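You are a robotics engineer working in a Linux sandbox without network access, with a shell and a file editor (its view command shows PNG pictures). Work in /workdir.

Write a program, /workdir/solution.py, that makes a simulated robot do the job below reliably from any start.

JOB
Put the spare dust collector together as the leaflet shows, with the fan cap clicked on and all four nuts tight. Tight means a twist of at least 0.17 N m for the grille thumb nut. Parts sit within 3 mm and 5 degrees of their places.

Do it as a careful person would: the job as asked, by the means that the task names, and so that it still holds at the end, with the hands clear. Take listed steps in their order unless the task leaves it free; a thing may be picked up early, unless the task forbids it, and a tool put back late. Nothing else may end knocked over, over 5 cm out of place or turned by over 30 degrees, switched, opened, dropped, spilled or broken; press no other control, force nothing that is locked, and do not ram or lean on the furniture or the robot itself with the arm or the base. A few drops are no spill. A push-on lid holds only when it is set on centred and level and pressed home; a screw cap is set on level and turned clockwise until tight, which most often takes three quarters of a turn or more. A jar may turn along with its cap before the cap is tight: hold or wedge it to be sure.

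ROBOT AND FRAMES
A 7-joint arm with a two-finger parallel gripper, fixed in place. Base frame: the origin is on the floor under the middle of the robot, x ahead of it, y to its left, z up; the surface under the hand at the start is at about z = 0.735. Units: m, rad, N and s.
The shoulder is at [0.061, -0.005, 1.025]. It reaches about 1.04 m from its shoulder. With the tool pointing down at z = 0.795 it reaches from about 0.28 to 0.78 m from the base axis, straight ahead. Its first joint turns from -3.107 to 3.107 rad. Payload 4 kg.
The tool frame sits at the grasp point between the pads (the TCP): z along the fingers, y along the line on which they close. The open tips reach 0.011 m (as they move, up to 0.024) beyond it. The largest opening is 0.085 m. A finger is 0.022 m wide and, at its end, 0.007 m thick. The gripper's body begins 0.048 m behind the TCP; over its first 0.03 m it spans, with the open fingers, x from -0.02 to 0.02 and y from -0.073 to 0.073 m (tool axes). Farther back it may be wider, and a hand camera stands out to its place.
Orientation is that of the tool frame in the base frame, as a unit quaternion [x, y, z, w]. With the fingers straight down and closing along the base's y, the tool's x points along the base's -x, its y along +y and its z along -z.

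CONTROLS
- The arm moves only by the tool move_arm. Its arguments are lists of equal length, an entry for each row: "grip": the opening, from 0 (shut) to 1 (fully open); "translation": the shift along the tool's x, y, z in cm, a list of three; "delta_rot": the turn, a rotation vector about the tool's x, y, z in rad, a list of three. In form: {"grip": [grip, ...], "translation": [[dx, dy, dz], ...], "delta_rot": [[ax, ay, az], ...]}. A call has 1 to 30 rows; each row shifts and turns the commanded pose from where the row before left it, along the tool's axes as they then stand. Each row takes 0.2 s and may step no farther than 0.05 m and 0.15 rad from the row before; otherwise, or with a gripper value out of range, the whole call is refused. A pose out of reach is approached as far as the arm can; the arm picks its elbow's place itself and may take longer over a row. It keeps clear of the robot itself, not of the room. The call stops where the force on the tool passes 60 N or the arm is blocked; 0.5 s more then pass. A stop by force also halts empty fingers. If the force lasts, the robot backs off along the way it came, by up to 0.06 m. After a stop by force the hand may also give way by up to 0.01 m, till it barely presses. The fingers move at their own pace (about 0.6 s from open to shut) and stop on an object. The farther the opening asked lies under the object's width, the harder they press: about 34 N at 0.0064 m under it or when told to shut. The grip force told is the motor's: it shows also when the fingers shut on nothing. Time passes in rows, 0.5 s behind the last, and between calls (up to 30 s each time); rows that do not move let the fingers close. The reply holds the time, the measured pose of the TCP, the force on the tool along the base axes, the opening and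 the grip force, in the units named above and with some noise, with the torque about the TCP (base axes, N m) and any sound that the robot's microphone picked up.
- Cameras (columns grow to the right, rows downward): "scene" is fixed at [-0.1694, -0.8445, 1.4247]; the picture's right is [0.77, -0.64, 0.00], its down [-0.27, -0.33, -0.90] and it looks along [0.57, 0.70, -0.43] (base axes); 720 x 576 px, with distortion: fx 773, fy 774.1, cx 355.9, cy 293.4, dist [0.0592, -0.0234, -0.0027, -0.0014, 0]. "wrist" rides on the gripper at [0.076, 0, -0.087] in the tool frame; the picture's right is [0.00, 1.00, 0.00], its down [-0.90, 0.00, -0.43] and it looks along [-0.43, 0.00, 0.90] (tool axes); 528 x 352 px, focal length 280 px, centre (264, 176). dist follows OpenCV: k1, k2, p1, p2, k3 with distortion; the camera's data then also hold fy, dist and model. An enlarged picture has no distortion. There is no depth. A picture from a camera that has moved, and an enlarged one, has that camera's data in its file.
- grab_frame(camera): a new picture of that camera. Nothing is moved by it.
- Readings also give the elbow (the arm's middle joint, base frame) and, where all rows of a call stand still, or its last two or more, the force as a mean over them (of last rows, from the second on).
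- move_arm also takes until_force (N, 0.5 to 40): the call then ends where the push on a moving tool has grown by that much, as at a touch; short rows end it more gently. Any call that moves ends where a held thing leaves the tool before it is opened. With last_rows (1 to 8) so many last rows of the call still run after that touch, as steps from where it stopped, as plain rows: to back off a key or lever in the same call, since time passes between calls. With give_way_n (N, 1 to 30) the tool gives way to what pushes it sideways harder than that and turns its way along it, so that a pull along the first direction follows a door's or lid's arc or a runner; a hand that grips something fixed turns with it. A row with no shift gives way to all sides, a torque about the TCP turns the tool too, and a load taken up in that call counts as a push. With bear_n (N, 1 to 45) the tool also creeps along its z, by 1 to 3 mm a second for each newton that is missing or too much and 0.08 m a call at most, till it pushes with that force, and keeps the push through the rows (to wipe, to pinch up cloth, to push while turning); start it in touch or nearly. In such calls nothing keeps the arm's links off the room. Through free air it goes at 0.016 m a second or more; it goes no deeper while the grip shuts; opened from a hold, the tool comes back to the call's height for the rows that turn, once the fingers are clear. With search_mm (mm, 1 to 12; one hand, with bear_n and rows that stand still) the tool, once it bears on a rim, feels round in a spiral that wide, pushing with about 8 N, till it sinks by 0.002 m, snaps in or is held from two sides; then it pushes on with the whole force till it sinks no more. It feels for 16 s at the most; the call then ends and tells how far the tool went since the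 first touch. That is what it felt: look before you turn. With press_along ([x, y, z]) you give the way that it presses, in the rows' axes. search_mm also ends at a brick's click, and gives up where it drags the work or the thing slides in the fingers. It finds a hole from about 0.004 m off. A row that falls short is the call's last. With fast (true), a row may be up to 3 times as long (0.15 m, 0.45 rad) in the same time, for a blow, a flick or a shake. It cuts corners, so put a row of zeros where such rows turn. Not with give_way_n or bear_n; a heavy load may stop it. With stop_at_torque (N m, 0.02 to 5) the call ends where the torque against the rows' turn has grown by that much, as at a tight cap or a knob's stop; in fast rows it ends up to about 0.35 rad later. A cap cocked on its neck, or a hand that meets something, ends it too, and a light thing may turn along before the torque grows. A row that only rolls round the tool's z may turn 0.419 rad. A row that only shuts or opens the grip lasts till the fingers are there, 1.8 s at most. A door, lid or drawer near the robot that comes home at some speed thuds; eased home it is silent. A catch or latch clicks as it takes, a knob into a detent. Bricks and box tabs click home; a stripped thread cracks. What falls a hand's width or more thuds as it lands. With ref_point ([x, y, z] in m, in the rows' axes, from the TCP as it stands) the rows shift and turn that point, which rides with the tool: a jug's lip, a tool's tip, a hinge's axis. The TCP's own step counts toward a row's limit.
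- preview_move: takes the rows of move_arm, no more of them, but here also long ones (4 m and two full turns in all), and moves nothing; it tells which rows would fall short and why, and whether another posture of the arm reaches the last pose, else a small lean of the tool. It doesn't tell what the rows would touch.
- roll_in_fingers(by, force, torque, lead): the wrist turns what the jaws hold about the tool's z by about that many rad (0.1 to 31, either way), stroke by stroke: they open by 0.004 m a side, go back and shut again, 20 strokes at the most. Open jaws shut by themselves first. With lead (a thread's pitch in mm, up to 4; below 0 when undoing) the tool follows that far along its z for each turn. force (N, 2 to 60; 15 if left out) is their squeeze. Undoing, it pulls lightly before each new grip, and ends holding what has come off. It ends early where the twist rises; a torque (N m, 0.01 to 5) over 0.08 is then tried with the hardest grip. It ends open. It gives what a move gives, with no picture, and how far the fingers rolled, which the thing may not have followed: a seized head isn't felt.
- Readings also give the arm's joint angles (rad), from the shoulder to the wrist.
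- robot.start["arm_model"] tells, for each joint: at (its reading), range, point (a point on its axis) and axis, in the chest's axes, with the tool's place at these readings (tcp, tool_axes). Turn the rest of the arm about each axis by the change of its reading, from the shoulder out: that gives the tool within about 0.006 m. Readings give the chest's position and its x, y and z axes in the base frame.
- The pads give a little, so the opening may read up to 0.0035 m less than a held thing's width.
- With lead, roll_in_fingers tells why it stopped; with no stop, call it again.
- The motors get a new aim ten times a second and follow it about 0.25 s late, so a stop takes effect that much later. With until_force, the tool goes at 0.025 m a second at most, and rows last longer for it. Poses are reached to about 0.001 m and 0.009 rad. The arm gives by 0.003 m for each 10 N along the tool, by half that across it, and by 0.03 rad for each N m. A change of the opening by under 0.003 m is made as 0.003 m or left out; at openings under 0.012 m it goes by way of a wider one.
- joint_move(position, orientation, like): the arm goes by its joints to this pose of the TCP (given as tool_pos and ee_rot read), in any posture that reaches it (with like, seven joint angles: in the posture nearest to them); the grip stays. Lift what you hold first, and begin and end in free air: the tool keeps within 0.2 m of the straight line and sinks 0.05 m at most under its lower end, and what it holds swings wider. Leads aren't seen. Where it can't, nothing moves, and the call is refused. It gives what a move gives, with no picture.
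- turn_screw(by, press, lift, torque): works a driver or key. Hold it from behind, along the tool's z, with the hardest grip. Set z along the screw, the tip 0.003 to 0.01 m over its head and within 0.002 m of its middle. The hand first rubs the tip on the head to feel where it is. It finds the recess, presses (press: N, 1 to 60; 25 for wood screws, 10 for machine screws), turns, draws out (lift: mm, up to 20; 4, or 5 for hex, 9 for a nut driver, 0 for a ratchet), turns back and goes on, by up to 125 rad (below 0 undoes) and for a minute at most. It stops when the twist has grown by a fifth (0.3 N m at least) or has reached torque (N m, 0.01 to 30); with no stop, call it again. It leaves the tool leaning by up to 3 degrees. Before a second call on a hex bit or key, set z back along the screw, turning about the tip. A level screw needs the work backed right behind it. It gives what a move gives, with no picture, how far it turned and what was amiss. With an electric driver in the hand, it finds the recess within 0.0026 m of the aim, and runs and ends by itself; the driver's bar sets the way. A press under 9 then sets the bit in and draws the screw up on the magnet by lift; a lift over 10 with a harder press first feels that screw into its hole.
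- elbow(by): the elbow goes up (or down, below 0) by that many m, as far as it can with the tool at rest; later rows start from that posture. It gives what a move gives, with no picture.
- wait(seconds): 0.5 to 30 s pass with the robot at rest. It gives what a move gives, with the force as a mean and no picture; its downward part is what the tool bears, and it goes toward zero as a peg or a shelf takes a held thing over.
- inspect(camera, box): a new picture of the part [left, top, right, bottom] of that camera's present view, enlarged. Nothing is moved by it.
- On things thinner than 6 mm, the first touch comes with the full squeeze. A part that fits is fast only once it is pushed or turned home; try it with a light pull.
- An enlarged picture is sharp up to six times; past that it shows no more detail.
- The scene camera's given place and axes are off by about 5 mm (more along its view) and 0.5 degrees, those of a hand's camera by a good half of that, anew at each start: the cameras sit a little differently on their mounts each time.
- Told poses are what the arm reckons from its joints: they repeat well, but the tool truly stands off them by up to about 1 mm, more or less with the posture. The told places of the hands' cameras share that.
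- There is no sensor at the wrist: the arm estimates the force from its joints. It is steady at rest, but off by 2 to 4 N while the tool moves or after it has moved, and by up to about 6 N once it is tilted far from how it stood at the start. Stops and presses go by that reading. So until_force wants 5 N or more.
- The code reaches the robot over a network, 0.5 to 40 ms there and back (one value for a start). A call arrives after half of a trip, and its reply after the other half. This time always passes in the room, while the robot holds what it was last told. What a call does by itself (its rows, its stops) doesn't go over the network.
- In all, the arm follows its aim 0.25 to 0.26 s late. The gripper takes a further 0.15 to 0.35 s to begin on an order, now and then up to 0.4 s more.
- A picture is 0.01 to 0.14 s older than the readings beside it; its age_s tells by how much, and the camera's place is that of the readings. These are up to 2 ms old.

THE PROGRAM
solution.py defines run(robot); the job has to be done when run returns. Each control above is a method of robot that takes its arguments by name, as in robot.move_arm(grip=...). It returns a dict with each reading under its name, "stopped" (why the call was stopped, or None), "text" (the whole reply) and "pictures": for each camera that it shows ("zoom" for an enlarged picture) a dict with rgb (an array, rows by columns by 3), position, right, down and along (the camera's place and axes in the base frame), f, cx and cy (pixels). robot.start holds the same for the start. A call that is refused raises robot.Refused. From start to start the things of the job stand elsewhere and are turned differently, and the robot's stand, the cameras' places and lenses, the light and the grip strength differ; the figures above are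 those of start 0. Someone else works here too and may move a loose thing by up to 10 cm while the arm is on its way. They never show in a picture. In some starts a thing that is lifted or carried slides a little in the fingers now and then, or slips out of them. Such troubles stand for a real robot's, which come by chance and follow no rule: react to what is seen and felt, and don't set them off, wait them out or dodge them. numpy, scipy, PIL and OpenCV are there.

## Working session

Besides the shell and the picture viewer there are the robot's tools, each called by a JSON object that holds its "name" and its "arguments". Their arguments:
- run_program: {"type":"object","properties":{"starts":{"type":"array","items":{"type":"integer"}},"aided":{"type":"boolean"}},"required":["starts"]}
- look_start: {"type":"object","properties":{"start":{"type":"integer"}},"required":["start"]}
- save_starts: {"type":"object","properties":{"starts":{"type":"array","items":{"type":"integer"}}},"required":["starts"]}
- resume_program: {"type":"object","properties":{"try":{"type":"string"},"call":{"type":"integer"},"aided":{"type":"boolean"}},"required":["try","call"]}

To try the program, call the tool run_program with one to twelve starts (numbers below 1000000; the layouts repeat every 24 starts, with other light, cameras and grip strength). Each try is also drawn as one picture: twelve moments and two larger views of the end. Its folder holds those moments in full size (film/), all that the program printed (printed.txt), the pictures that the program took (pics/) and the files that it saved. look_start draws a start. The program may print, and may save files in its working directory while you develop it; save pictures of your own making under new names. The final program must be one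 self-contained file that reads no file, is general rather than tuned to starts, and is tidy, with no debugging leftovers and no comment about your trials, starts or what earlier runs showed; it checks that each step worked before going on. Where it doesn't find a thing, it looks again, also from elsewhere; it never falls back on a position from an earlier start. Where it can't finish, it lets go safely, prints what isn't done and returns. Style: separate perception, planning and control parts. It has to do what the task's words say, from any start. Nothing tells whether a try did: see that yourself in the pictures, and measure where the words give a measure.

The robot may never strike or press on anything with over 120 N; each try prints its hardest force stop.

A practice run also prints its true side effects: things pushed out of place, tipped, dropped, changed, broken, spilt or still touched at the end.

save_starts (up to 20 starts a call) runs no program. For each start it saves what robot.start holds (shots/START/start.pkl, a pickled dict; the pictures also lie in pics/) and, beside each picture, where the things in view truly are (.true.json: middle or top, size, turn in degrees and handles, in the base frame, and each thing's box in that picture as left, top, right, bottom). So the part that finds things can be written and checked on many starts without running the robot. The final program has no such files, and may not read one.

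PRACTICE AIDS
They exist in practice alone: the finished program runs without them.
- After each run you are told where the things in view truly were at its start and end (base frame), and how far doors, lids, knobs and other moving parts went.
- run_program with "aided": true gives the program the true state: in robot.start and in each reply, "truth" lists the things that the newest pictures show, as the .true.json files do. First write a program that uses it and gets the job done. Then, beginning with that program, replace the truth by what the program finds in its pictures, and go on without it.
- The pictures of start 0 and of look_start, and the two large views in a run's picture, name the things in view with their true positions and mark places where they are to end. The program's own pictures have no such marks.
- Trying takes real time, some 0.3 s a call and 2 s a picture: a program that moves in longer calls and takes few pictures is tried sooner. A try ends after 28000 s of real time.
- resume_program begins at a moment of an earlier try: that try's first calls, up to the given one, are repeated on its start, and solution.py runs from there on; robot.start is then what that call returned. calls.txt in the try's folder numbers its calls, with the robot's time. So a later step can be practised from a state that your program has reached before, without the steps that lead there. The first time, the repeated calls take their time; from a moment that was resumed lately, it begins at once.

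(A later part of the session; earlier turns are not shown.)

```bash
cd /workdir && ls runs | tail -20 && wc -l src/*.py && grep "UPSET\|RESULT\|LOST\|SETBACK\|HARNESS\|CRASH\|FLIP ON\|AXIS" runs/029_start*/log.txt | cut -c1-220
```

```text
023_start97
023_start98
023_start99
024_start101
024_start102
024_start104
024_start105
024_start106
024_start110
024_start96
024_start97
025_start96
029_start101
029_start102
029_start104
029_start106
029_start110
029_start203
029_start205
029_start97
   101 src/a_head.py
   183 src/b_shapes.py
   157 src/c_models.py
   212 src/d_fit.py
    58 src/e_part.py
    62 src/explore_lib.py
   286 src/f_find.py
    92 src/g_reach.py
   350 src/h_plan.py
   129 src/k_arm.py
   182 src/l_observer.py
   208 src/m_hand.py
   321 src/p_job.py
  2341 total
runs/029_start101/log.txt:#53 t81 r86 take SETBACK the fan cap is not where it was
runs/029_start101/log.txt:#53 t81 r86 HARNESS setback fan cap the fan cap is not where it was
runs/029_start101/log.txt:#84 t133 r133 UPSET fan wheel 116 [295.4 507.3 45.2 y-150.0 t115.7]
runs/029_start101/log.txt:#100 t163 r159 take SETBACK the fan wheel is not between the fingers
runs/029_start101/log.txt:#100 t163 r159 fetch SETBACK the fan wheel is not between the fingers
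runs/029_start101/log.txt:#141 t230 r225 RESULT fan wheel moves 2 t0 TRUE [234. 528.   8.] foot 0 yaw -84.0 tilt 0
runs/029_start101/log.txt:#157 t258 r246 UPSET impossible filter 3
runs/029_start101/log.txt:#168 t279 r264 HARNESS setback spacer sleeve the arm was stopped on its way
runs/029_start101/log.txt:#187 t312 r296 take SETBACK the thumb nut is not where it was
runs/029_start101/log.txt:#187 t312 r296 HARNESS setback thumb nut the thumb nut is not where it was
runs/029_start101/log.txt:#215 t351 r328 UPSET impossible motor 3
runs/029_start101/log.txt:#248 t405 r379 UPSET wrist rest 116 [418.4 482.6 48.3 y-30.0 t115.7]
runs/029_start101/log.txt:#289 t481 r462 RESULT wrist rest moves 1 t1 TRUE [398. 157.  12.] foot 0 yaw -47.0 tilt 0
runs/029_start102/log.txt:#130 t154 r143 UPSET impossible motor 3
runs/029_start102/log.txt:#147 t183 r168 UPSET spacer sleeve 90 [385.1 333.1 13.5 y90.0 t90.0]
runs/029_start102/log.txt:#189 t256 r236 RESULT spacer sleeve moves 1 t0 TRUE [363. 346.  25.] foot 0 yaw -26.0 tilt 0
runs/029_start102/log.txt:#204 t280 r254 UPSET thumb nut 90 [375.5 -334.9 15.7 y0.0 t90.0]
runs/029_start102/log.txt:#217 t295 r267 FLIP ON PURPOSE thumb nut
runs/029_start102/log.txt:#244 t334 r301 RESULT thumb nut moves 1 t0 
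runs/029_start102/log.txt:#275 t390 r353 UPSET wrist rest 116 [350.2 432.1 48.3 y-30.0 t115.7]
runs/029_start102/log.txt:#316 t460 r429 RESULT wrist rest moves 1 t4 
runs/029_start102/log.txt:#335 t492 r463 UPSET fan cap 90 [536.1 331.8 13.4 y180.0 t90.0]
runs/029_start102/log.txt:#376 t573 r541 RESULT fan cap moves 1 t0 
runs/029_start102/log.txt:#392 t597 r561 UPSET impossible fan wheel 3
runs/029_start102/log.txt:#407 t619 r578 UPSET impossible filter 3
runs/029_start104/log.txt:#69 t110 r121 UPSET wrist rest 116 [354.1 351.0 48.3 y-30.0 t115.7]
runs/029_start104/log.txt:#108 t171 r177 RESULT wrist rest moves 1 t1 TRUE [294. 324.  12.] foot 0 yaw 147.0 tilt 0
runs/029_start104/log.txt:#123 t198 r198 UPSET impossible motor 3
runs/029_start104/log.txt:#137 t220 r220 UPSET impossible fan wheel 3
runs/029_start104/log.txt:#153 t244 r239 UPSET thumb nut 90 [431.2 -392.3 13.3 y0.0 t90.0]
runs/029_start104/log.txt:#166 t265 r260 AXIS reversed thumb nut
runs/029_start104/log.txt:#166 t265 r260 FLIP ON PURPOSE thumb nut
runs/029_start104/log.txt:#193 t315 r311 RESULT thumb nut moves 1 t0 TRUE [ 434. -383.    7.] foot 0 yaw 63.0 tilt 180
runs/029_start104/log.txt:#197 t325 r317 take SETBACK the fan cap is not where it was
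runs/029_start104/log.txt:#197 t325 r317 HARNESS setback fan cap the fan cap is not where it was
runs/029_start104/log.txt:#228 t380 r367 UPSET spacer sleeve 90 [283.3 -493.7 15.9 y-30.0 t90.0]
runs/029_start104/log.txt:#269 t450 r427 RESULT spacer sleeve moves 1 t0 TRUE [ 299. -417.   25.] foot 0 yaw -142.0 tilt 0
runs/029_start104/log.txt:#286 t480 r452 UPSET filter 116 [379.6 -166.0 50.4 y-30.0 t115.7]
runs/029_start104/log.txt:#299 t500 r472 RESULT filter moves 0 t0 TRUE [ 364. -195.    8.] foot 0 yaw 150.0 tilt 180
runs/029_start106/log.txt:#133 t157 r147 UPSET spacer sleeve 90 [427.3 -281.4 13.5 y0.0 t90.0]
runs/029_start106/log.txt:#172 t221 r206 RESULT spacer sleeve moves 1 t0 TRUE [ 440. -261.   25.] foot 0 yaw 9.0 tilt 0
runs/029_start106/log.txt:#175 t229 r211 take SETBACK the motor is not where it was
runs/029_start106/log.txt:#175 t229 r211 fetch SETBACK the motor is not where it was
runs/029_start106/log.txt:#175 t229 r211 HARNESS setback motor the motor is not where it was
runs/029_start106/log.txt:#209 t289 r272 UPSET filter 116 [415.7 484.1 50.4 y-120.0 t115.7]
runs/029_start106/log.txt:#223 t309 r297 RESULT filter moves 0 t0 TRUE [388. 493.   8.] foot 0 yaw -117.0 tilt 180
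runs/029_start106/log.txt:#241 t343 r325 UPSET fan wheel 116 [400.5 306.8 45.0 y30.0 t115.7]
runs/029_start106/log.txt:#282 t412 r391 RESULT fan wheel moves 1 t0 TRUE [386. 283.   8.] foot 0 yaw -54.0 tilt 0
runs/029_start106/log.txt:#300 t441 r417 UPSET thumb nut 90 [449.5 -92.4 15.7 y-120.0 t90.0]
runs/029_start106/log.txt:#340 t510 r484 RESULT thumb nut moves 1 t0 TRUE [594. -74.  11.] foot 4 yaw -22.0 tilt 0
runs/029_start106/log.txt:#358 t546 r517 UPSET impossible wrist rest 3
runs/029_start106/log.txt:#362 t556 r523 take SETBACK the fingers met something beside the fan cap
runs/029_start106/log.txt:#362 t556 r523 HARNESS setback fan cap the fingers met something beside the fan cap
runs/029_start110/log.txt:#68 t95 r98 UPSET spacer sleeve 90 [307.0 480.9 13.5 y-90.0 t90.0]
runs/029_start110/log.txt:#108 t151 r144 RESULT spacer sleeve moves 1 t0 
runs/029_start110/log.txt:#122 t174 r162 UPSET impossible filter 3
runs/029_start110/log.txt:#155 t229 r214 UPSET wrist rest 116 [371.8 465.9 48.3 y-30.0 t115.7]
runs/029_start110/log.txt:#197 t302 r281 RESULT wrist rest moves 1 t2 
runs/029_start110/log.txt:#199 t307 r284 take SETBACK the fan cap is not where it was
runs/029_start110/log.txt:#199 t307 r284 HARNESS setback fan cap the fan cap is not where it was
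runs/029_start110/log.txt:#228 t353 r331 UPSET thumb nut 90 [535.8 -154.4 13.3 y0.0 t90.0]
runs/029_start110/log.txt:#269 t427 r406 RESULT thumb nut moves 1 t0 
runs/029_start110/log.txt:#286 t454 r428 UPSET motor 90 [404.0 163.9 19.9 y-150.0 t90.0]
runs/029_start110/log.txt:#326 t528 r497 RESULT motor moves 1 t0 
runs/029_start110/log.txt:#340 t550 r516 UPSET impossible fan wheel 3
runs/029_start203/log.txt:#71 t102 r111 UPSET impossible wrist rest 3
runs/029_start203/log.txt:#86 t122 r127 UPSET impossible motor 3
runs/029_start203/log.txt:#106 t154 r153 UPSET spacer sleeve 90 [319.7 565.0 13.5 y60.0 t90.0]
runs/029_start203/log.txt:#126 t191 r188 fetch SETBACK the arm was stopped on its way
runs/029_start203/log.txt:#169 t267 r264 RESULT spacer sleeve moves 2 t0 TRUE [340. 553.  25.] foot 0 yaw 4.0 tilt 0
runs/029_start203/log.txt:#189 t314 r300 UPSET fan cap 90 [432.4 80.4 18.1 y150.0 t90.0]
runs/029_start203/log.txt:#202 t338 r329 AXIS reversed fan cap
runs/029_start203/log.txt:#202 t338 r329 FLIP ON PURPOSE fan cap
runs/029_start203/log.txt:#285 t500 r520 RESULT fan cap moves 3 t0 TRUE [ 625. -115.    9.] foot 4 yaw 11.0 tilt 0
runs/029_start203/log.txt:#301 t527 r539 UPSET filter 116 [380.2 -205.2 50.4 y-30.0 t115.7]
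runs/029_start203/log.txt:#314 t546 r553 RESULT filter moves 0 t0 TRUE [ 396. -176.    8.] foot 0 yaw 150.0 tilt 180
runs/029_start203/log.txt:#324 t561 r564 fetch SETBACK the arm was stopped on its way
runs/029_start203/log.txt:#324 t561 r564 HARNESS setback fan wheel the arm was stopped on its way
runs/029_start203/log.txt:#341 t589 r587 take SETBACK the thumb nut is not where it was
runs/029_start203/log.txt:#341 t589 r587 HARNESS setback thumb nut the thumb nut is not where it was
runs/029_start205/log.txt:#55 t87 r90 take SETBACK the thumb nut is not where it was
runs/029_start205/log.txt:#55 t87 r90 HARNESS setback thumb nut the thumb nut is not where it was
runs/029_start205/log.txt:#87 t143 r138 UPSET fan cap 90 [344.3 505.6 15.8 y-150.0 t90.0]
runs/029_start205/log.txt:#101 t161 r153 AXIS reversed fan cap
runs/029_start205/log.txt:#101 t161 r153 FLIP ON PURPOSE fan cap
runs/029_start205/log.txt:#249 t411 r393 RESULT fan cap moves 4 t180 TRUE [367. 446.   5.] foot 0 yaw 174.0 tilt 180
runs/029_start205/log.txt:#282 t466 r448 UPSET wrist rest 116 [416.6 317.8 48.3 y-60.0 t115.7]
runs/029_start205/log.txt:#303 t501 r481 fetch SETBACK the arm was stopped on its way
runs/029_start205/log.txt:#346 t573 r547 RESULT wrist rest moves 2 t1 TRUE [399. 350.  12.] foot 0 yaw -53.0 tilt 0
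runs/029_start205/log.txt:#355 t588 r559 fetch SETBACK the arm was stopped on its way
runs/029_start205/log.txt:#355 t588 r559 HARNESS setback fan wheel the arm was stopped on its way
runs/029_start205/log.txt:#385 t637 r596 UPSET motor 90 [386.5 154.2 19.9 y30.0 t90.0]
runs/029_start205/log.txt:#426 t712 r656 RESULT motor moves 1 t0 TRUE [374. 153.  22.] foot 0 yaw 30.0 tilt 0
runs/029_start205/log.txt:#442 t736 r677 UPSET spacer sleeve 90 [366.0 -263.6 15.9 y-30.0 t90.0]
runs/029_start205/log.txt:#480 t795 r734 RESULT spacer sleeve moves 1 t0 TRUE [ 435. -231.   25.] foot 0 yaw 34.0 tilt 0
runs/029_start205/log.txt:#497 t825 r757 UPSET filter 116 [395.4 -133.6 50.4 y-30.0 t115.7]
runs/029_start205/log.txt:#511 t848 r776 RESULT filter moves 0 t0 TRUE [ 380. -162.    8.] foot 0 yaw 150.0 tilt 180
runs/029_start97/log.txt:#70 t107 r110 UPSET fan cap 90 [366.9 468.7 15.8 y150.0 t90.0]
runs/029_start97/log.txt:#114 t182 r176 RESULT fan cap moves 1 t0 TRUE [369. 540.   5.] foot 0 yaw 106.0 tilt 0
runs/029_start97/log.txt:#131 t211 r200 UPSET spacer sleeve 90 [395.7 426.8 13.5 y90.0 t90.0]
runs/029_start97/log.txt:#173 t285 r265 RESULT spacer sleeve moves 1 t0 TRUE [443. 292.  25.] foot 0 yaw 54.0 tilt 0
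runs/029_start97/log.txt:#187 t306 r282 UPSET impossible fan wheel 3
runs/029_start97/log.txt:#201 t323 r299 UPSET impossible motor 3
runs/029_start97/log.txt:#216 t344 r318 UPSET impossible wrist rest 3
runs/029_start97/log.txt:#218 t350 r322 take SETBACK the thumb nut is not where it was
runs/029_start97/log.txt:#218 t350 r322 HARNESS setback thumb nut the thumb nut is not where it was
runs/029_start97/log.txt:#246 t396 r364 UPSET impossible filter 3
```

```bash
cd /workdir && cat dev/upset.py && cat dev/debug.py
```

```text
# ---- dev harness: lay parts down wrongly on purpose, then let the job right them ----
def upsetting_moves(part,total):
    kind=part.kind; grip=GRIPS[kind][0]; moves=[]
    for pitch in np.radians([62,55,48,40,-38,-28]):
        for direction in np.r_[grip.across,grip.across+math.pi][::1 if len(grip.across)<7 else 2]:
            grasp=Grasp(kind,grip,direction,pitch); lean=total-abs(pitch)
            if lean>1.4: continue
            pose=let_go_at(kind,grasp,-lean)
            moves.append((60*pose(kind.skin)[:,2].min()+0.5*(pitch**2+lean**2),grasp,pose))
    return moves
def upset(job,part,total):
    for again in (0,1):
        tilt=part.pose; part.pose=part.pose@Pose(R=turn([0.5,0,0])); spots=free_spots(job.scene,job.reach,part); part.pose=tilt
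        places=[Pose.flat(*spot,k*math.pi/6) for spot in spots for k in range(12)]
        T=plan_transfer(job.scene,job.reach,part,upsetting_moves(part,total),places,60*MM)
        if T: break
        if again or not job.fetch([part]): say('UPSET impossible',part.kind.name,len(spots)); return False
    job.part=part; h=job.hand
    h.take(part,T.grasp); h.lift(); h.carry(T.place.raised(30*MM))
    with contextlib.suppress(Setback): h.check_held()
    h.move(T.place.raised(15*MM)); h.lower(T.place,[0.0]); h.let_go(2*part.kind.radius)
    say('UPSET',part.kind.name,'%.0f'%math.degrees(total),fmt(T.place)); job.part=None
    return T.place
def harness(job):
    rng=np.random.default_rng(int(abs(job.arm.joints.sum())*1e6))
    job.arm.unwind(); job.attempt(job.find_housing); job.attempt(job.find_parts)
    kinds=[CAP,NUT,SLEEVE,FILTER,REST,FAN,MOTOR]; rng.shuffle(kinds)
    for kind in kinds:
        parts=sorted(job.scene.of_kind(kind,False),key=lambda p:job.reach.radius(p.middle))
        if not parts: continue
        part=parts[rng.integers(min(2,len(parts))) if kind is NUT else 0]
        total={CAP:[1.57,1.57],NUT:[1.57,1.57],SLEEVE:[1.57,1.57],FILTER:[2.02,2.02],REST:[2.02,2.02],FAN:[2.02,2.02],MOTOR:[1.57,2.02]}[kind][rng.integers(2)]
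        try:
            place=upset(job,part,total)
            if not place: continue
            job.find_again(part)
            if kind in job.scene.missing(): say('LOST',kind.name); continue
            part=job.scene.parts[-1]
            if kind in (CAP,NUT) and part.fallen and rng.random()<0.7:
                if part.pose.R[:,2]@place.R[:,2]<0: say('AXIS reversed',kind.name)
                else: part.pose=kind.steady(kind.upturned(part.pose))[0]
                say('FLIP ON PURPOSE',kind.name)
            for k in range(5):
                if not part.fallen: break
                try: ok=job.fetch([part])
                except Setback as e:
                    job.recover(); ok=True
                if not ok or kind in job.scene.missing(): break
                part=job.scene.parts[-1]
            say('RESULT',kind.name,'moves',k,'t%.0f'%math.degrees(part.pose.tilt),truth_near(kind,part.middle))
        except Setback as e:
            say('HARNESS setback',kind.name,e)
            with contextlib.suppress(Setback): job.recover()
Job.do=harness


# ---- dev only ----
import pickle, time, functools
np.set_printoptions(suppress=True, linewidth=200, precision=2)
TK={'dust collector housing':HOUSING,'fan motor':MOTOR,'fan wheel':FAN,'fan cap':CAP,'wrist rest':REST,'pleated filter':FILTER,'grille thumb nut':NUT,'spacer sleeve':SLEEVE,'filter frame':FRAME,'slotted grille':GRILLE}
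def tpose(t): return Pose.flat(t['centre'][0],t['centre'][1],t['foot_top_z'][0] if t['tilt']<1 else t['centre'][2]-0.009,np.radians(t['yaw']))
DEV={'n':0,'pic':0,'truth':None,'t':0}
def fmt(p): return f'[{p.p[0]*1000:.1f} {p.p[1]*1000:.1f} {(p.p[2]-TABLE)*1000:.1f} y{math.degrees(p.yaw):.1f} t{math.degrees(p.tilt):.1f}]'
LOG=open('log.txt','w'); T0=time.time()
def say(*a): print(f'#{DEV["n"]} t{DEV["t"]:.0f} r{time.time()-T0:.0f}',*a,file=LOG,flush=True)
_read=Arm.read
def read(self,reply):
    _read(self,reply); DEV['t']=reply['t']; DEV['reply']=reply
    extra=[l for l in self.text.split('\n') if l.split(':')[0] not in('t','tool_pos','ee_rot','wrist_force','moment','width','finger_force','joint angles','elbow','chest position','chest axes','mean force','stops so far',"joints allow a turn about the tool's z of")]
    if extra and not reply.get('pictures'): say('   TEXT',' / '.join(extra)[:400],'F',self.force,'w',round(self.width*1000,1),*(['q',self.joints,'elbow',self.elbow] if 'leant' in self.text or 'reach' in self.text else []))
Arm.read=read
_picture=Arm.picture
def picture(self,*a,**k):
    v=_picture(self,*a,**k); DEV['pic']+=1; v.n=DEV['n']
    pickle.dump(dict(pic={k:x for k,x in DEV['last']['pictures']['zoom'].items() if k!='rgb'},mount=(self.mount.p,self.mount.R),seat=(self.seat.p,self.seat.R),width=self.width,truth=DEV['last'].get('truth')),open(f'v{v.n:03d}.pkl','wb'))
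    return v
Arm.picture=picture
_omatch=Observer.match
def omatch(self,part,view,search):
    f=_omatch(self,part,view,search)
    c=change_between(part.kind,part.pose,f.pose)
    say(f'  match v{view.n} {part.kind.name}: sup {f.support:.2f} share {f.share:.2f} d',c[:3]*1000,np.degrees(c[3:]),'surprise %.1f'%(part.surprise(f,view) if f.covariance is not None else -1),fmt(f.pose))
    im=np.ascontiguousarray(view.image[...,::-1].astype(np.uint8))
    others=[(o.kind,o.pose) for o in self.scene.near(part.middle,0.13,[part])]
    P,px,n,sh=model_edges(part.kind,f.pose,view,others)
    if len(P):
        off,g=view.nearest_edges(px,n,3.0)
        for p,gg,o in zip(px,g,off): cv2.circle(im,tuple(np.round(p*8).astype(int)),7,(0,200,0) if gg and abs(o)<1.8 else (0,0,255),-1,cv2.LINE_AA,3)
    cv2.putText(im,f'{view.n} {part.kind.name} {f.support:.2f}',(4,14),0,0.5,(255,0,255),1,cv2.LINE_AA)
    cv2.imwrite(f'm{view.n:03d}_{part.kind.name.split()[-1]}.jpg',im)
    pickle.dump(dict(kind=part.kind.name,guess=(part.pose.p,part.pose.R),search=search,found=(f.pose.p,f.pose.R),others=[(k.name,p.p,p.R) for k,p in others]),open(f'm{view.n:03d}_{part.kind.name.split()[-1]}.pkl','wb'))
    return f
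Observer.match=omatch
def traced(cls,name,show=None):
    fn=getattr(cls,name)
    @functools.wraps(fn)
    def w(self,*a,**k):
        try: r=fn(self,*a,**k)
        except Setback as e:
            say(f'{name} SETBACK',e); raise
        say(name,show(self,r,*a,**k) if show else '')
        return r
    setattr(cls,name,w)
traced(Hand,'take',lambda s,r,part,g:f'{part.kind.name} from tilt {math.degrees(part.pose.tilt):.0f} pitch {math.degrees(g.pitch):.0f} skew {math.degrees(g.skew):.0f} at {g.grip.at*1000} w {s.arm.width*1000:.1f} ff {DEV["reply"]["finger_force"]} in-hand offset {(g.square@s.anchor.inverse()@part.pose).p*1000} {np.degrees(turn_of((g.square@s.anchor.inverse()@part.pose).R))} q {s.arm.joints}')
def truth_near(kind,p):
    c=[t for t in DEV['truth'] or [] if TK.get(t['name']) is kind]
    if not c: return ''
    t=min(c,key=lambda t:norm(np.array(t['centre'])-p)); return f"TRUE {np.array(t['centre'])*1000-(0,0,735)} foot {t['foot_top_z'][0]*1000-735:.0f} yaw {t['yaw']} tilt {t['tilt']}"
traced(Job,'install',lambda s,r,seat:f'DONE {seat.kind.name} {fmt(seat.part.pose)} '+truth_near(seat.kind,seat.part.middle))
traced(Job,'screw',lambda s,r,seat:f'DONE {fmt(s.fitted(HOUSING).pose)} '+truth_near(NUT,seat.part.middle)+' '+truth_near(HOUSING,seat.part.middle))
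traced(Hand,'let_go',lambda s,r,*a:f'lean {math.degrees(math.acos(-s.arm.pose.R[2,2])):.0f}')
traced(Job,'fetch',lambda s,r,parts:f'{r}')
traced(Job,'find_housing',lambda s,r:f'{fmt(s.fitted(HOUSING).pose)} mount {s.arm.mount.p*1000} stand {s.scene.stand and (s.scene.stand.place.p,s.scene.stand.half,np.degrees(s.scene.stand.place.tilt))}')
traced(Job,'find_parts',lambda s,r:(pickle.dump(dict(parts=[(p.kind.name,p.pose.p,p.pose.R) for p in s.scene.parts],ground=s.scene.ground.map,stand=s.scene.stand and (s.scene.stand.place.p,s.scene.stand.place.R,s.scene.stand.half)),open('scene.pkl','wb')),' '.join(f'{p.kind.name[-4:]}{fmt(p.pose)}' for p in s.scene.parts))[1])
traced(Job,'bring_housing_near',lambda s,r:fmt(s.fitted(HOUSING).pose))
traced(Observer,'seek_assembly'); traced(Observer,'examine',lambda s,r,p:f'{r[0]:.2f} {p.kind.name} mid {r[1].middle*1000-(0,0,735)} y{math.degrees(r[1].pose.yaw):.0f} t{math.degrees(r[1].pose.tilt):.0f} '+truth_near(p.kind,p.middle)); traced(Hand,'put_back'); traced(Arm,'unwind',lambda s,r:f'{s.joints}')
traced(Hand,'press',lambda s,r,p:f'{s.arm.snapped}'); traced(Job,'click'); traced(Hand,'feel_for',lambda s,r,p:f'left {r*1000:.1f}'); traced(Hand,'tighten',lambda s,r,p:f'{r}'); traced(Hand,'run_down',lambda s,r,*a:f'q {s.arm.joints}')
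traced(Hand,'roll',lambda s,r,a,*b:f'{a:.1f} F {s.arm.force} Mz {DEV["reply"]["moment"][2]:.2f} sw {s.reach.swivel(s.arm.pose,s.arm.elbow)[0]:.2f} w {s.arm.width*1000:.1f} ff {DEV["reply"]["finger_force"]}')
traced(Observer,'trace',lambda s,r,kind,p:f'{r} {kind.name} near {p*1000} '+('' if r else truth_near(kind,p)))
_suspects=suspects
def suspects(kind,views,others):
    pickle.dump(dict(kind=kind.name,views=[v.n for v in views],others=[(k.name,p.p,p.R) for k,p in others],truth=DEV['truth']),open(f'loc{views[0].n:03d}.pkl','wb'))
    return _suspects(kind,views,others)
_likeliest=likeliest
def likeliest(kind,pose,views,others):
    pickle.dump(dict(kind=kind.name,pose=(pose.p,pose.R),views=[v.n for v in views],others=[(k.name,p.p,p.R) for k,p in others],truth=DEV['truth']),open(f'lik{views[0].n:03d}.pkl','wb'))
    return _likeliest(kind,pose,views,others)
_order=Arm.order
def order(self,name,**k):
    q=self.joints; p=self.pose; t=DEV['t']; sw=self.reach.swivel(self.pose,self.elbow); _order(self,name,**k)
    if name=='elbow': say('elbow',k,'swivel %.2f -> %.2f'%(sw[0],self.reach.swivel(self.pose,self.elbow)[0]),q[:3],self.joints[:3],'moved %.1f'%(norm(self.pose.p-p.p)*1000),'dt %.1f'%(DEV['t']-t))
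Arm.order=order
_run=run
def run(robot):
    try: _run(robot)
    except Exception:
        import traceback; say('CRASH',traceback.format_exc()); print('CRASH')
traced(Hand,'lower',lambda s,r,place,*a,**k:f'left {r*1000:.1f} F {s.arm.force} lateral {(s.held.pose.p-place.p)[:2]*1000}')

class Spy:
    def __init__(self,robot):
        self._r=robot; self.start=dict(robot.start); self.Refused=robot.Refused
        if 'wrist' not in self.start.get('pictures',{}): self.start['pictures']={'wrist':dict(rgb=np.zeros((352,528,3)),f=279.5,cx=264.,cy=176.)}
    def __getattr__(self,name):
        fn=getattr(self._r,name)
        def w(**k):
            DEV['n']+=1; r=fn(**k); DEV['last']=r
            if r.get('pictures') and 'truth' in r: DEV['truth']=r['truth']
            return r
        return w
_init=Arm.__init__
Arm.__init__=lambda self,robot,scene:_init(self,Spy(robot),scene)
```

```bash
cd /workdir && cat src/a_head.py src/c_models.py src/e_part.py
```

```text
"""Assembles the spare dust collector in the order of its leaflet.

Sections: geometry, part models, perception, planning, control, the job.
Lengths are in metres unless they are multiplied by MM; angles are in radians.
"""
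import contextlib
import itertools
import math

import cv2
import numpy as np
from scipy.optimize import least_squares
from scipy.spatial.transform import Rotation

MM = 0.001
UP = np.array([0.0, 0.0, 1.0])
TABLE = 0.735


# =============================================================================
# Geometry
# =============================================================================

def turn(vector):
    """Rotation matrix of a rotation vector."""
    return cv2.Rodrigues(np.asarray(vector, float))[0]


def turn_of(matrix):
    """Rotation vector of a rotation matrix."""
    return Rotation.from_matrix(matrix).as_rotvec()


def yawed(angle):
    return turn([0.0, 0.0, angle])


def unit(vectors):
    vectors = np.asarray(vectors, float)
    return vectors / np.maximum(np.linalg.norm(vectors, axis=-1, keepdims=True), 1e-12)


def norm(vector):
    return math.hypot(*vector)


def wrap(angle, period=2 * math.pi):
    return (angle + period / 2) % period - period / 2


def turn_between(a, b):
    """The smallest rotation that takes direction a to direction b."""
    axis = np.cross(a, b)
    if norm(axis) < 1e-9 and np.dot(a, b) < 0:
        return turn(math.pi * unit(np.cross(a, [0.6, 0.8, 0.0])))
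    return turn(unit(axis) * math.atan2(norm(axis), np.dot(a, b)))


class Pose:
    """A rigid placement: rotation R and position p."""

    def __init__(self, p=(0.0, 0.0, 0.0), R=None):
        self.p = np.array(p, float)
        self.R = np.eye(3) if R is None else np.array(R, float)

    @staticmethod
    def flat(x, y, z, yaw=0.0):
        return Pose((x, y, z), yawed(yaw))

    def __matmul__(self, other):
        return Pose(self.p + self.R @ other.p, self.R @ other.R)

    def __call__(self, points):
        return np.asarray(points) @ self.R.T + self.p

    def inverse(self):
        return Pose(-self.R.T @ self.p, self.R.T)

    def shifted(self, shift):
        return Pose(self.p + shift, self.R)

    def raised(self, height):
        return self.shifted(height * UP)

    def turned(self, vector, about=None):
        """Turned by a rotation vector about a point, both in the outer frame."""
        about = self.p if about is None else np.asarray(about)
        rotation = turn(vector)
        return Pose(about + rotation @ (self.p - about), rotation @ self.R)

    def toward(self, other, share):
        return Pose(self.p + share * (other.p - self.p),
                    self.R @ turn(share * turn_of(self.R.T @ other.R)))

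    @property
    def yaw(self):
        return math.atan2(self.R[1, 0] - self.R[0, 1], self.R[0, 0] + self.R[1, 1])

    @property
    def tilt(self):
        return math.acos(min(1.0, max(-1.0, self.R[2, 2])))


STUDS = [(61 * a, 61 * b) for a, b in CORNERS]

# Ways in which a part can lie, as rotation vectors (x, y).
UPRIGHT, FLIPPED = (0.0, 0.0), (math.pi, 0.0)
ON_EDGE, ON_SIDE, ON_SHAFT = (math.pi / 2, 0.0), (0.0, math.pi / 2), (2.35, 0.0)


class Kind:
    """A kind of part: its blocks (origin in the middle of its underside) and how to tell it.

    `period` is the turn about its axis that maps it onto itself (0 for a round part), `face`
    the height of the edges by which it is spotted from above, and `tones` names the tone
    that it has at some points of its top. `falls` lists the other ways in which it can lie,
    `body` is the tone that it shows then and `holes` are the places of holes in its underside.
    """

    def __init__(self, name, count, period, face, blocks, falls=(), body=None, holes=(), **tones):
        self.name, self.count, self.period, self.blocks = name, count, period, blocks
        self.tilts, self.body, self.holes = (UPRIGHT, *falls), body, holes
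        self.face = face * MM
        self.tones = {tone: np.array(points) * MM for tone, points in tones.items()}
        corners = np.vstack([block.place(np.array([
            (a * block.half[0], b * block.half[1], height)
            for a, b in CORNERS for height in (block.low, block.high)])) for block in blocks])
        self.half = np.abs(corners[:, :2]).max(0)
        self.height = corners[:, 2].max()
        self.middle = np.array([0.0, 0.0, self.height / 2])
        self.step = min(3.5 * MM, max(0.9 * MM, max(2 * self.half.max(), self.height) / 40))
        self.skin = np.vstack([block.skin() for block in blocks])
        self.radius = float(np.hypot(self.skin[:, 0], self.skin[:, 1]).max())
        centre = np.array([0.0, 0.0, blocks[0].high / 2])
        self.core = centre + 0.7 * (blocks[0].skin() - centre)

    def hides(self, points, eye, margin):
        hidden = np.zeros(len(points), bool)
        for block in self.blocks:
            hidden |= block.hides(points, eye, margin)
        return hidden

    def visible_edges(self, eye):
        rows = np.vstack([block.samples(eye, self.step) for block in self.blocks])
        lifted = rows[:, :3] + 0.3 * MM * unit(eye - rows[:, :3])
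        return rows[~self.hides(lifted, eye, -0.12 * MM)]

    def distance(self, points):
        return np.min([block.distance(points) for block in self.blocks], axis=0)

    def lying(self, tilt):
        """The part turned by a rotation vector (x, y), with its middle over the origin and resting on z = 0."""
        pose = Pose(R=turn([*tilt, 0.0]))
        return pose.shifted(-np.r_[pose(self.middle)[:2], pose(self.skin)[:, 2].min() * any(tilt)])

    def alike(self, pose, most=24):
        """The poses in which the part fills the same room as in this one."""
        count = min(most, round(2 * math.pi / self.period)) if self.period else most
        return [pose @ Pose(R=yawed(2 * math.pi * k / count)) for k in range(count)]

    def upturned(self, pose):
        """The pose with top and underside swapped that has most nearly the same outline."""
        return pose @ Pose((0, 0, self.blocks[0].high if self is not FAN else 10.4 * MM), turn([*FLIPPED, 0]))

    def steady(self, pose):
        """The pose, told as its like that is nearest to a way of lying, and that way."""
        return min(((like, self.lying(tilt)) for like in self.alike(pose) for tilt in self.tilts),
                   key=lambda pair: round((pair[0] @ pair[1].inverse()).tilt, 6))


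def circle(radius, height, count=8):
    return [(radius * math.cos(angle), radius * math.sin(angle), height)
            for angle in (np.arange(count) + 0.5) * 2 * math.pi / count]


HOUSING = Kind("housing", 1, math.pi / 2, 60.5, [
    Block(80, 12.5, (4, 60.5), bore=(76.5, 9.2)),
    Block(78, 10.5, (0, 11.6), edges=""),
    Block(78, 10.5, (11.5, 11.6), bore=(76.5, 9.2), edges="t"),
    Block(24.5, 5, (11.6, 19), bore=(20.5, 3.4), edges="TtB"),
    *[Block.disc(3, (11.6, 98.9), at, edges="TS", fillet=1.2) for at in STUDS]])

MOTOR = Kind("motor", 1, math.pi / 2, 19.6, [
    Block(19.95, 5.1, (0, 19.4), fillet=0.8, foot=0.8),
    Block.disc(14, (19.4, 19.8), edges="T"),
    Block.disc(4, (19.8, 42.4), edges="TS", fillet=1.2)],
    (ON_EDGE, ON_SHAFT), "dark", dark=circle(20, 19.4, 4))

FAN = Kind("fan wheel", 1, 2 * math.pi / 7, 6, [
    Block.disc(12.9, (0, 17), bore=4.35, edges="TtUb"),
    *[Blade((12, 4.15), (47.8, 12.5), 4.5, 1.6,
            Pose((0, 0, 5.2 * MM), yawed(k * 2 * math.pi / 7) @ turn([0.29, 0, 0])))
      for k in range(7)]], (FLIPPED,), "red", red=circle(9, 17))

CAP = Kind("fan cap", 1, 0, 9.6, [Block.disc(9.43, (0, 9.9), fillet=1, foot=1)],
           (FLIPPED, ON_EDGE), "dark", [(0, 0)], dark=circle(5.5, 9.9))

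SLEEVE = Kind("spacer sleeve", 4, 0, 49.8, [Block.disc(7.96, (0.3, 49.8), bore=3.6)], (ON_EDGE,),
              light=circle(5.8, 49.8), dark=circle(1, 49.8))

FRAME = Kind("filter frame", 1, math.pi, 22.2, [
    Block(80, 12.5, (0.3, 22.1), bore=(76.9, 9.5)),
    Block(78, 10.5, (0, 5), edges=""),
    Block(78, 10.5, (4.9, 5), bore=(76.9, 9.5), edges="t"),
    Block((2.05, 30), 1, (5, 21.7), edges="T"),
    *[Block.disc(7.55, (5, 23), at, bore=3.45, edges="TtS") for at in STUDS],
    *[Block((23.6, 51.6), 3.1, (5, 10), (x, 0), bore=((20.5, 48.5), 1), edges="Tt")
      for x in (-36, 36)],
    *[Block((17, 14), 1, (4.9, 5), (x, y), bore=((15.85, 12.85), 0.5), edges="t")
      for x in (-36, 36) for y in (-31, 0, 31)]])

FILTER = Kind("filter", 2, math.pi, 16.8, [
    Block((19.95, 47.9), 1.9, (0.1, 16.8), bore=((18, 46.1), 0.5)),
    Block((18.5, 46.5), 0.5, (0, 15), edges="")], (FLIPPED, ON_SIDE, ON_EDGE), "teal",
    teal=[(x, y, 16.8) for x in (-19, 19) for y in range(-40, 41, 10)])

GRILLE = Kind("grille", 1, 2 * math.pi, 3, [
    Block(80, 12.7, (0, 3), edges="T"),
    Block.disc(6.85, (3, 18), fillet=1),
    *[Block.disc(2.9, (3, 13.7), (x, 62), fillet=1) for x in (-26, 26)],
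    *[Block.disc(5, (2.9, 3), at, bore=3.35, edges="t") for at in STUDS],
    *[Block((20, 3), 1, (2.9, 3), (x, y), bore=((18.4, 1.95), 1.9), edges="t")
      for x in (-36, 36) for y in range(-45, 37, 9)]],
    dark=[(x, -45, 3) for x in (-46, -36, -26, 26, 36, 46)],
    light=[(x, 45, 3) for x in (-46, -36, -26, 26, 36, 46)])

NUT = Kind("thumb nut", 4, math.pi / 6, 13.9, [
    Block.disc(12.52, (0.1, 13.9), bore=3.38, lobes=(12, 0.97))], (ON_EDGE,), "dark", dark=circle(8, 13.9))

REST = Kind("wrist rest", 1, math.pi, 22, [Block((42, 15), 9.3, (0, 24), fillet=3.5, foot=3.5)],
            (FLIPPED, ON_EDGE, ON_SIDE), "red", [(-26, 0), (26, 0)],
            red=[(x, y, 24) for x in (-30, 0, 30) for y in (-7, 7)])

KINDS = (HOUSING, FRAME, GRILLE, FAN, REST, FILTER, MOTOR, NUT, SLEEVE, CAP)

OPENING = 85.1 * MM
PAD_HALF_WIDTH = 11 * MM
CAMERA = Pose((76.3 * MM, 0.1 * MM, -85.8 * MM),
              np.array([[0, 1, 0], [-0.90268, 0, -0.43031], [-0.43031, 0, 0.90268]]).T)


def tip_reach(width):
    """How far the fingertips lie beyond the TCP at an opening."""
    return math.sqrt((57.5 * MM) ** 2 - (width / 2 - 5.7 * MM) ** 2) - 33.3 * MM


def finger_blocks(width):
    """Pads, fingers and links in the tool frame."""
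    tip, gap = tip_reach(width) / MM, width / 2 / MM
    sizes = ((11, 0, 7.5, tip - 38, tip), (8, 7, 13.5, tip - 38, tip - 14),
             (19.5, 1, 15, tip - 70, tip - 38), (13.5, 1, 32, tip - 70, tip - 39))
    return [Block((half, (outer - inner) / 2), 0, (low, high), (0, side * (gap + (inner + outer) / 2)))
            for half, inner, outer, low, high in sizes for side in (-1, 1)]


HAND_BODY = [Block((20, 70), 5, (-95, -52)), Block((38, 43), 30, (-140, -78)),
             Block.disc(47, (-310, -140)), Block((42, 48), 10, (-172, -136), (42, 0)),
             Block((21, 18), 3, (-122, -78), (83, 0))]


class Part:
    """A part with its estimated pose and the covariance of that estimate."""

    def __init__(self, kind, pose, covariance):
        self.kind, self.pose, self.covariance = kind, pose, covariance
        self.fitted = False

    @property
    def middle(self):
        return self.pose(self.kind.middle)

    @property
    def fallen(self):
        return self.pose.tilt > 0.3

    def carry(self, motion):
        frame = np.kron(np.eye(2), motion.R)
        self.pose, self.covariance = motion @ self.pose, frame @ self.covariance @ frame.T

    def noise(self, found, view):
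        """Covariance of a match, with what a single picture gets wrong about depth and tilt."""
        ray = self.middle - view.camera.p
        size = max(self.kind.radius, self.kind.height / 4)
        depth = math.hypot(0.25, 0.08 * norm(ray) / size)
        return found.covariance + spread((0.15, 0.15, depth), math.hypot(0.1, 0.015 / size),
                                         turn_between(UP, unit(ray)))

    def surprise(self, found, view):
        """How many deviations a match lies from the estimate."""
        change = change_between(self.kind, self.pose, found.pose)
        return math.sqrt(change @ np.linalg.solve(self.covariance + self.noise(found, view), change))

    def fuse(self, found, view):
        gain = self.covariance @ np.linalg.inv(self.covariance + self.noise(found, view))
        self.pose = nudged(self.kind, self.pose, gain @ change_between(self.kind, self.pose, found.pose))
        self.covariance = (np.eye(6) - gain) @ self.covariance
        self.covariance = (self.covariance + self.covariance.T) / 2


def calibrate(housing, sightings):
    """The camera's offset on its mount and the housing's pose, from views and their matches."""
    seen = [(view.told, view.camera.inverse() @ found.pose,
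             np.linalg.cholesky(np.linalg.inv(found.covariance + spread(0.25, 0.04))).T)
            for view, found in sightings]

    def poses(values):
        return Pose(values[:3], turn(values[3:6])), nudged(HOUSING, housing, values[6:])

    def residuals(values):
        mount, pose = poses(values)
        misfits = [weight @ change_between(HOUSING, pose, told @ mount @ local)
                   for told, local, weight in seen]
        return np.r_[np.concatenate(misfits), values[:3] / (4 * MM), values[3:6] / 0.006,
                     (pose.p[2] - TABLE) / (0.4 * MM), pose.R[:2, 2] / 0.002]

    return poses(least_squares(residuals, np.zeros(12), x_scale=1e-3, loss="soft_l1", f_scale=2).x)
```

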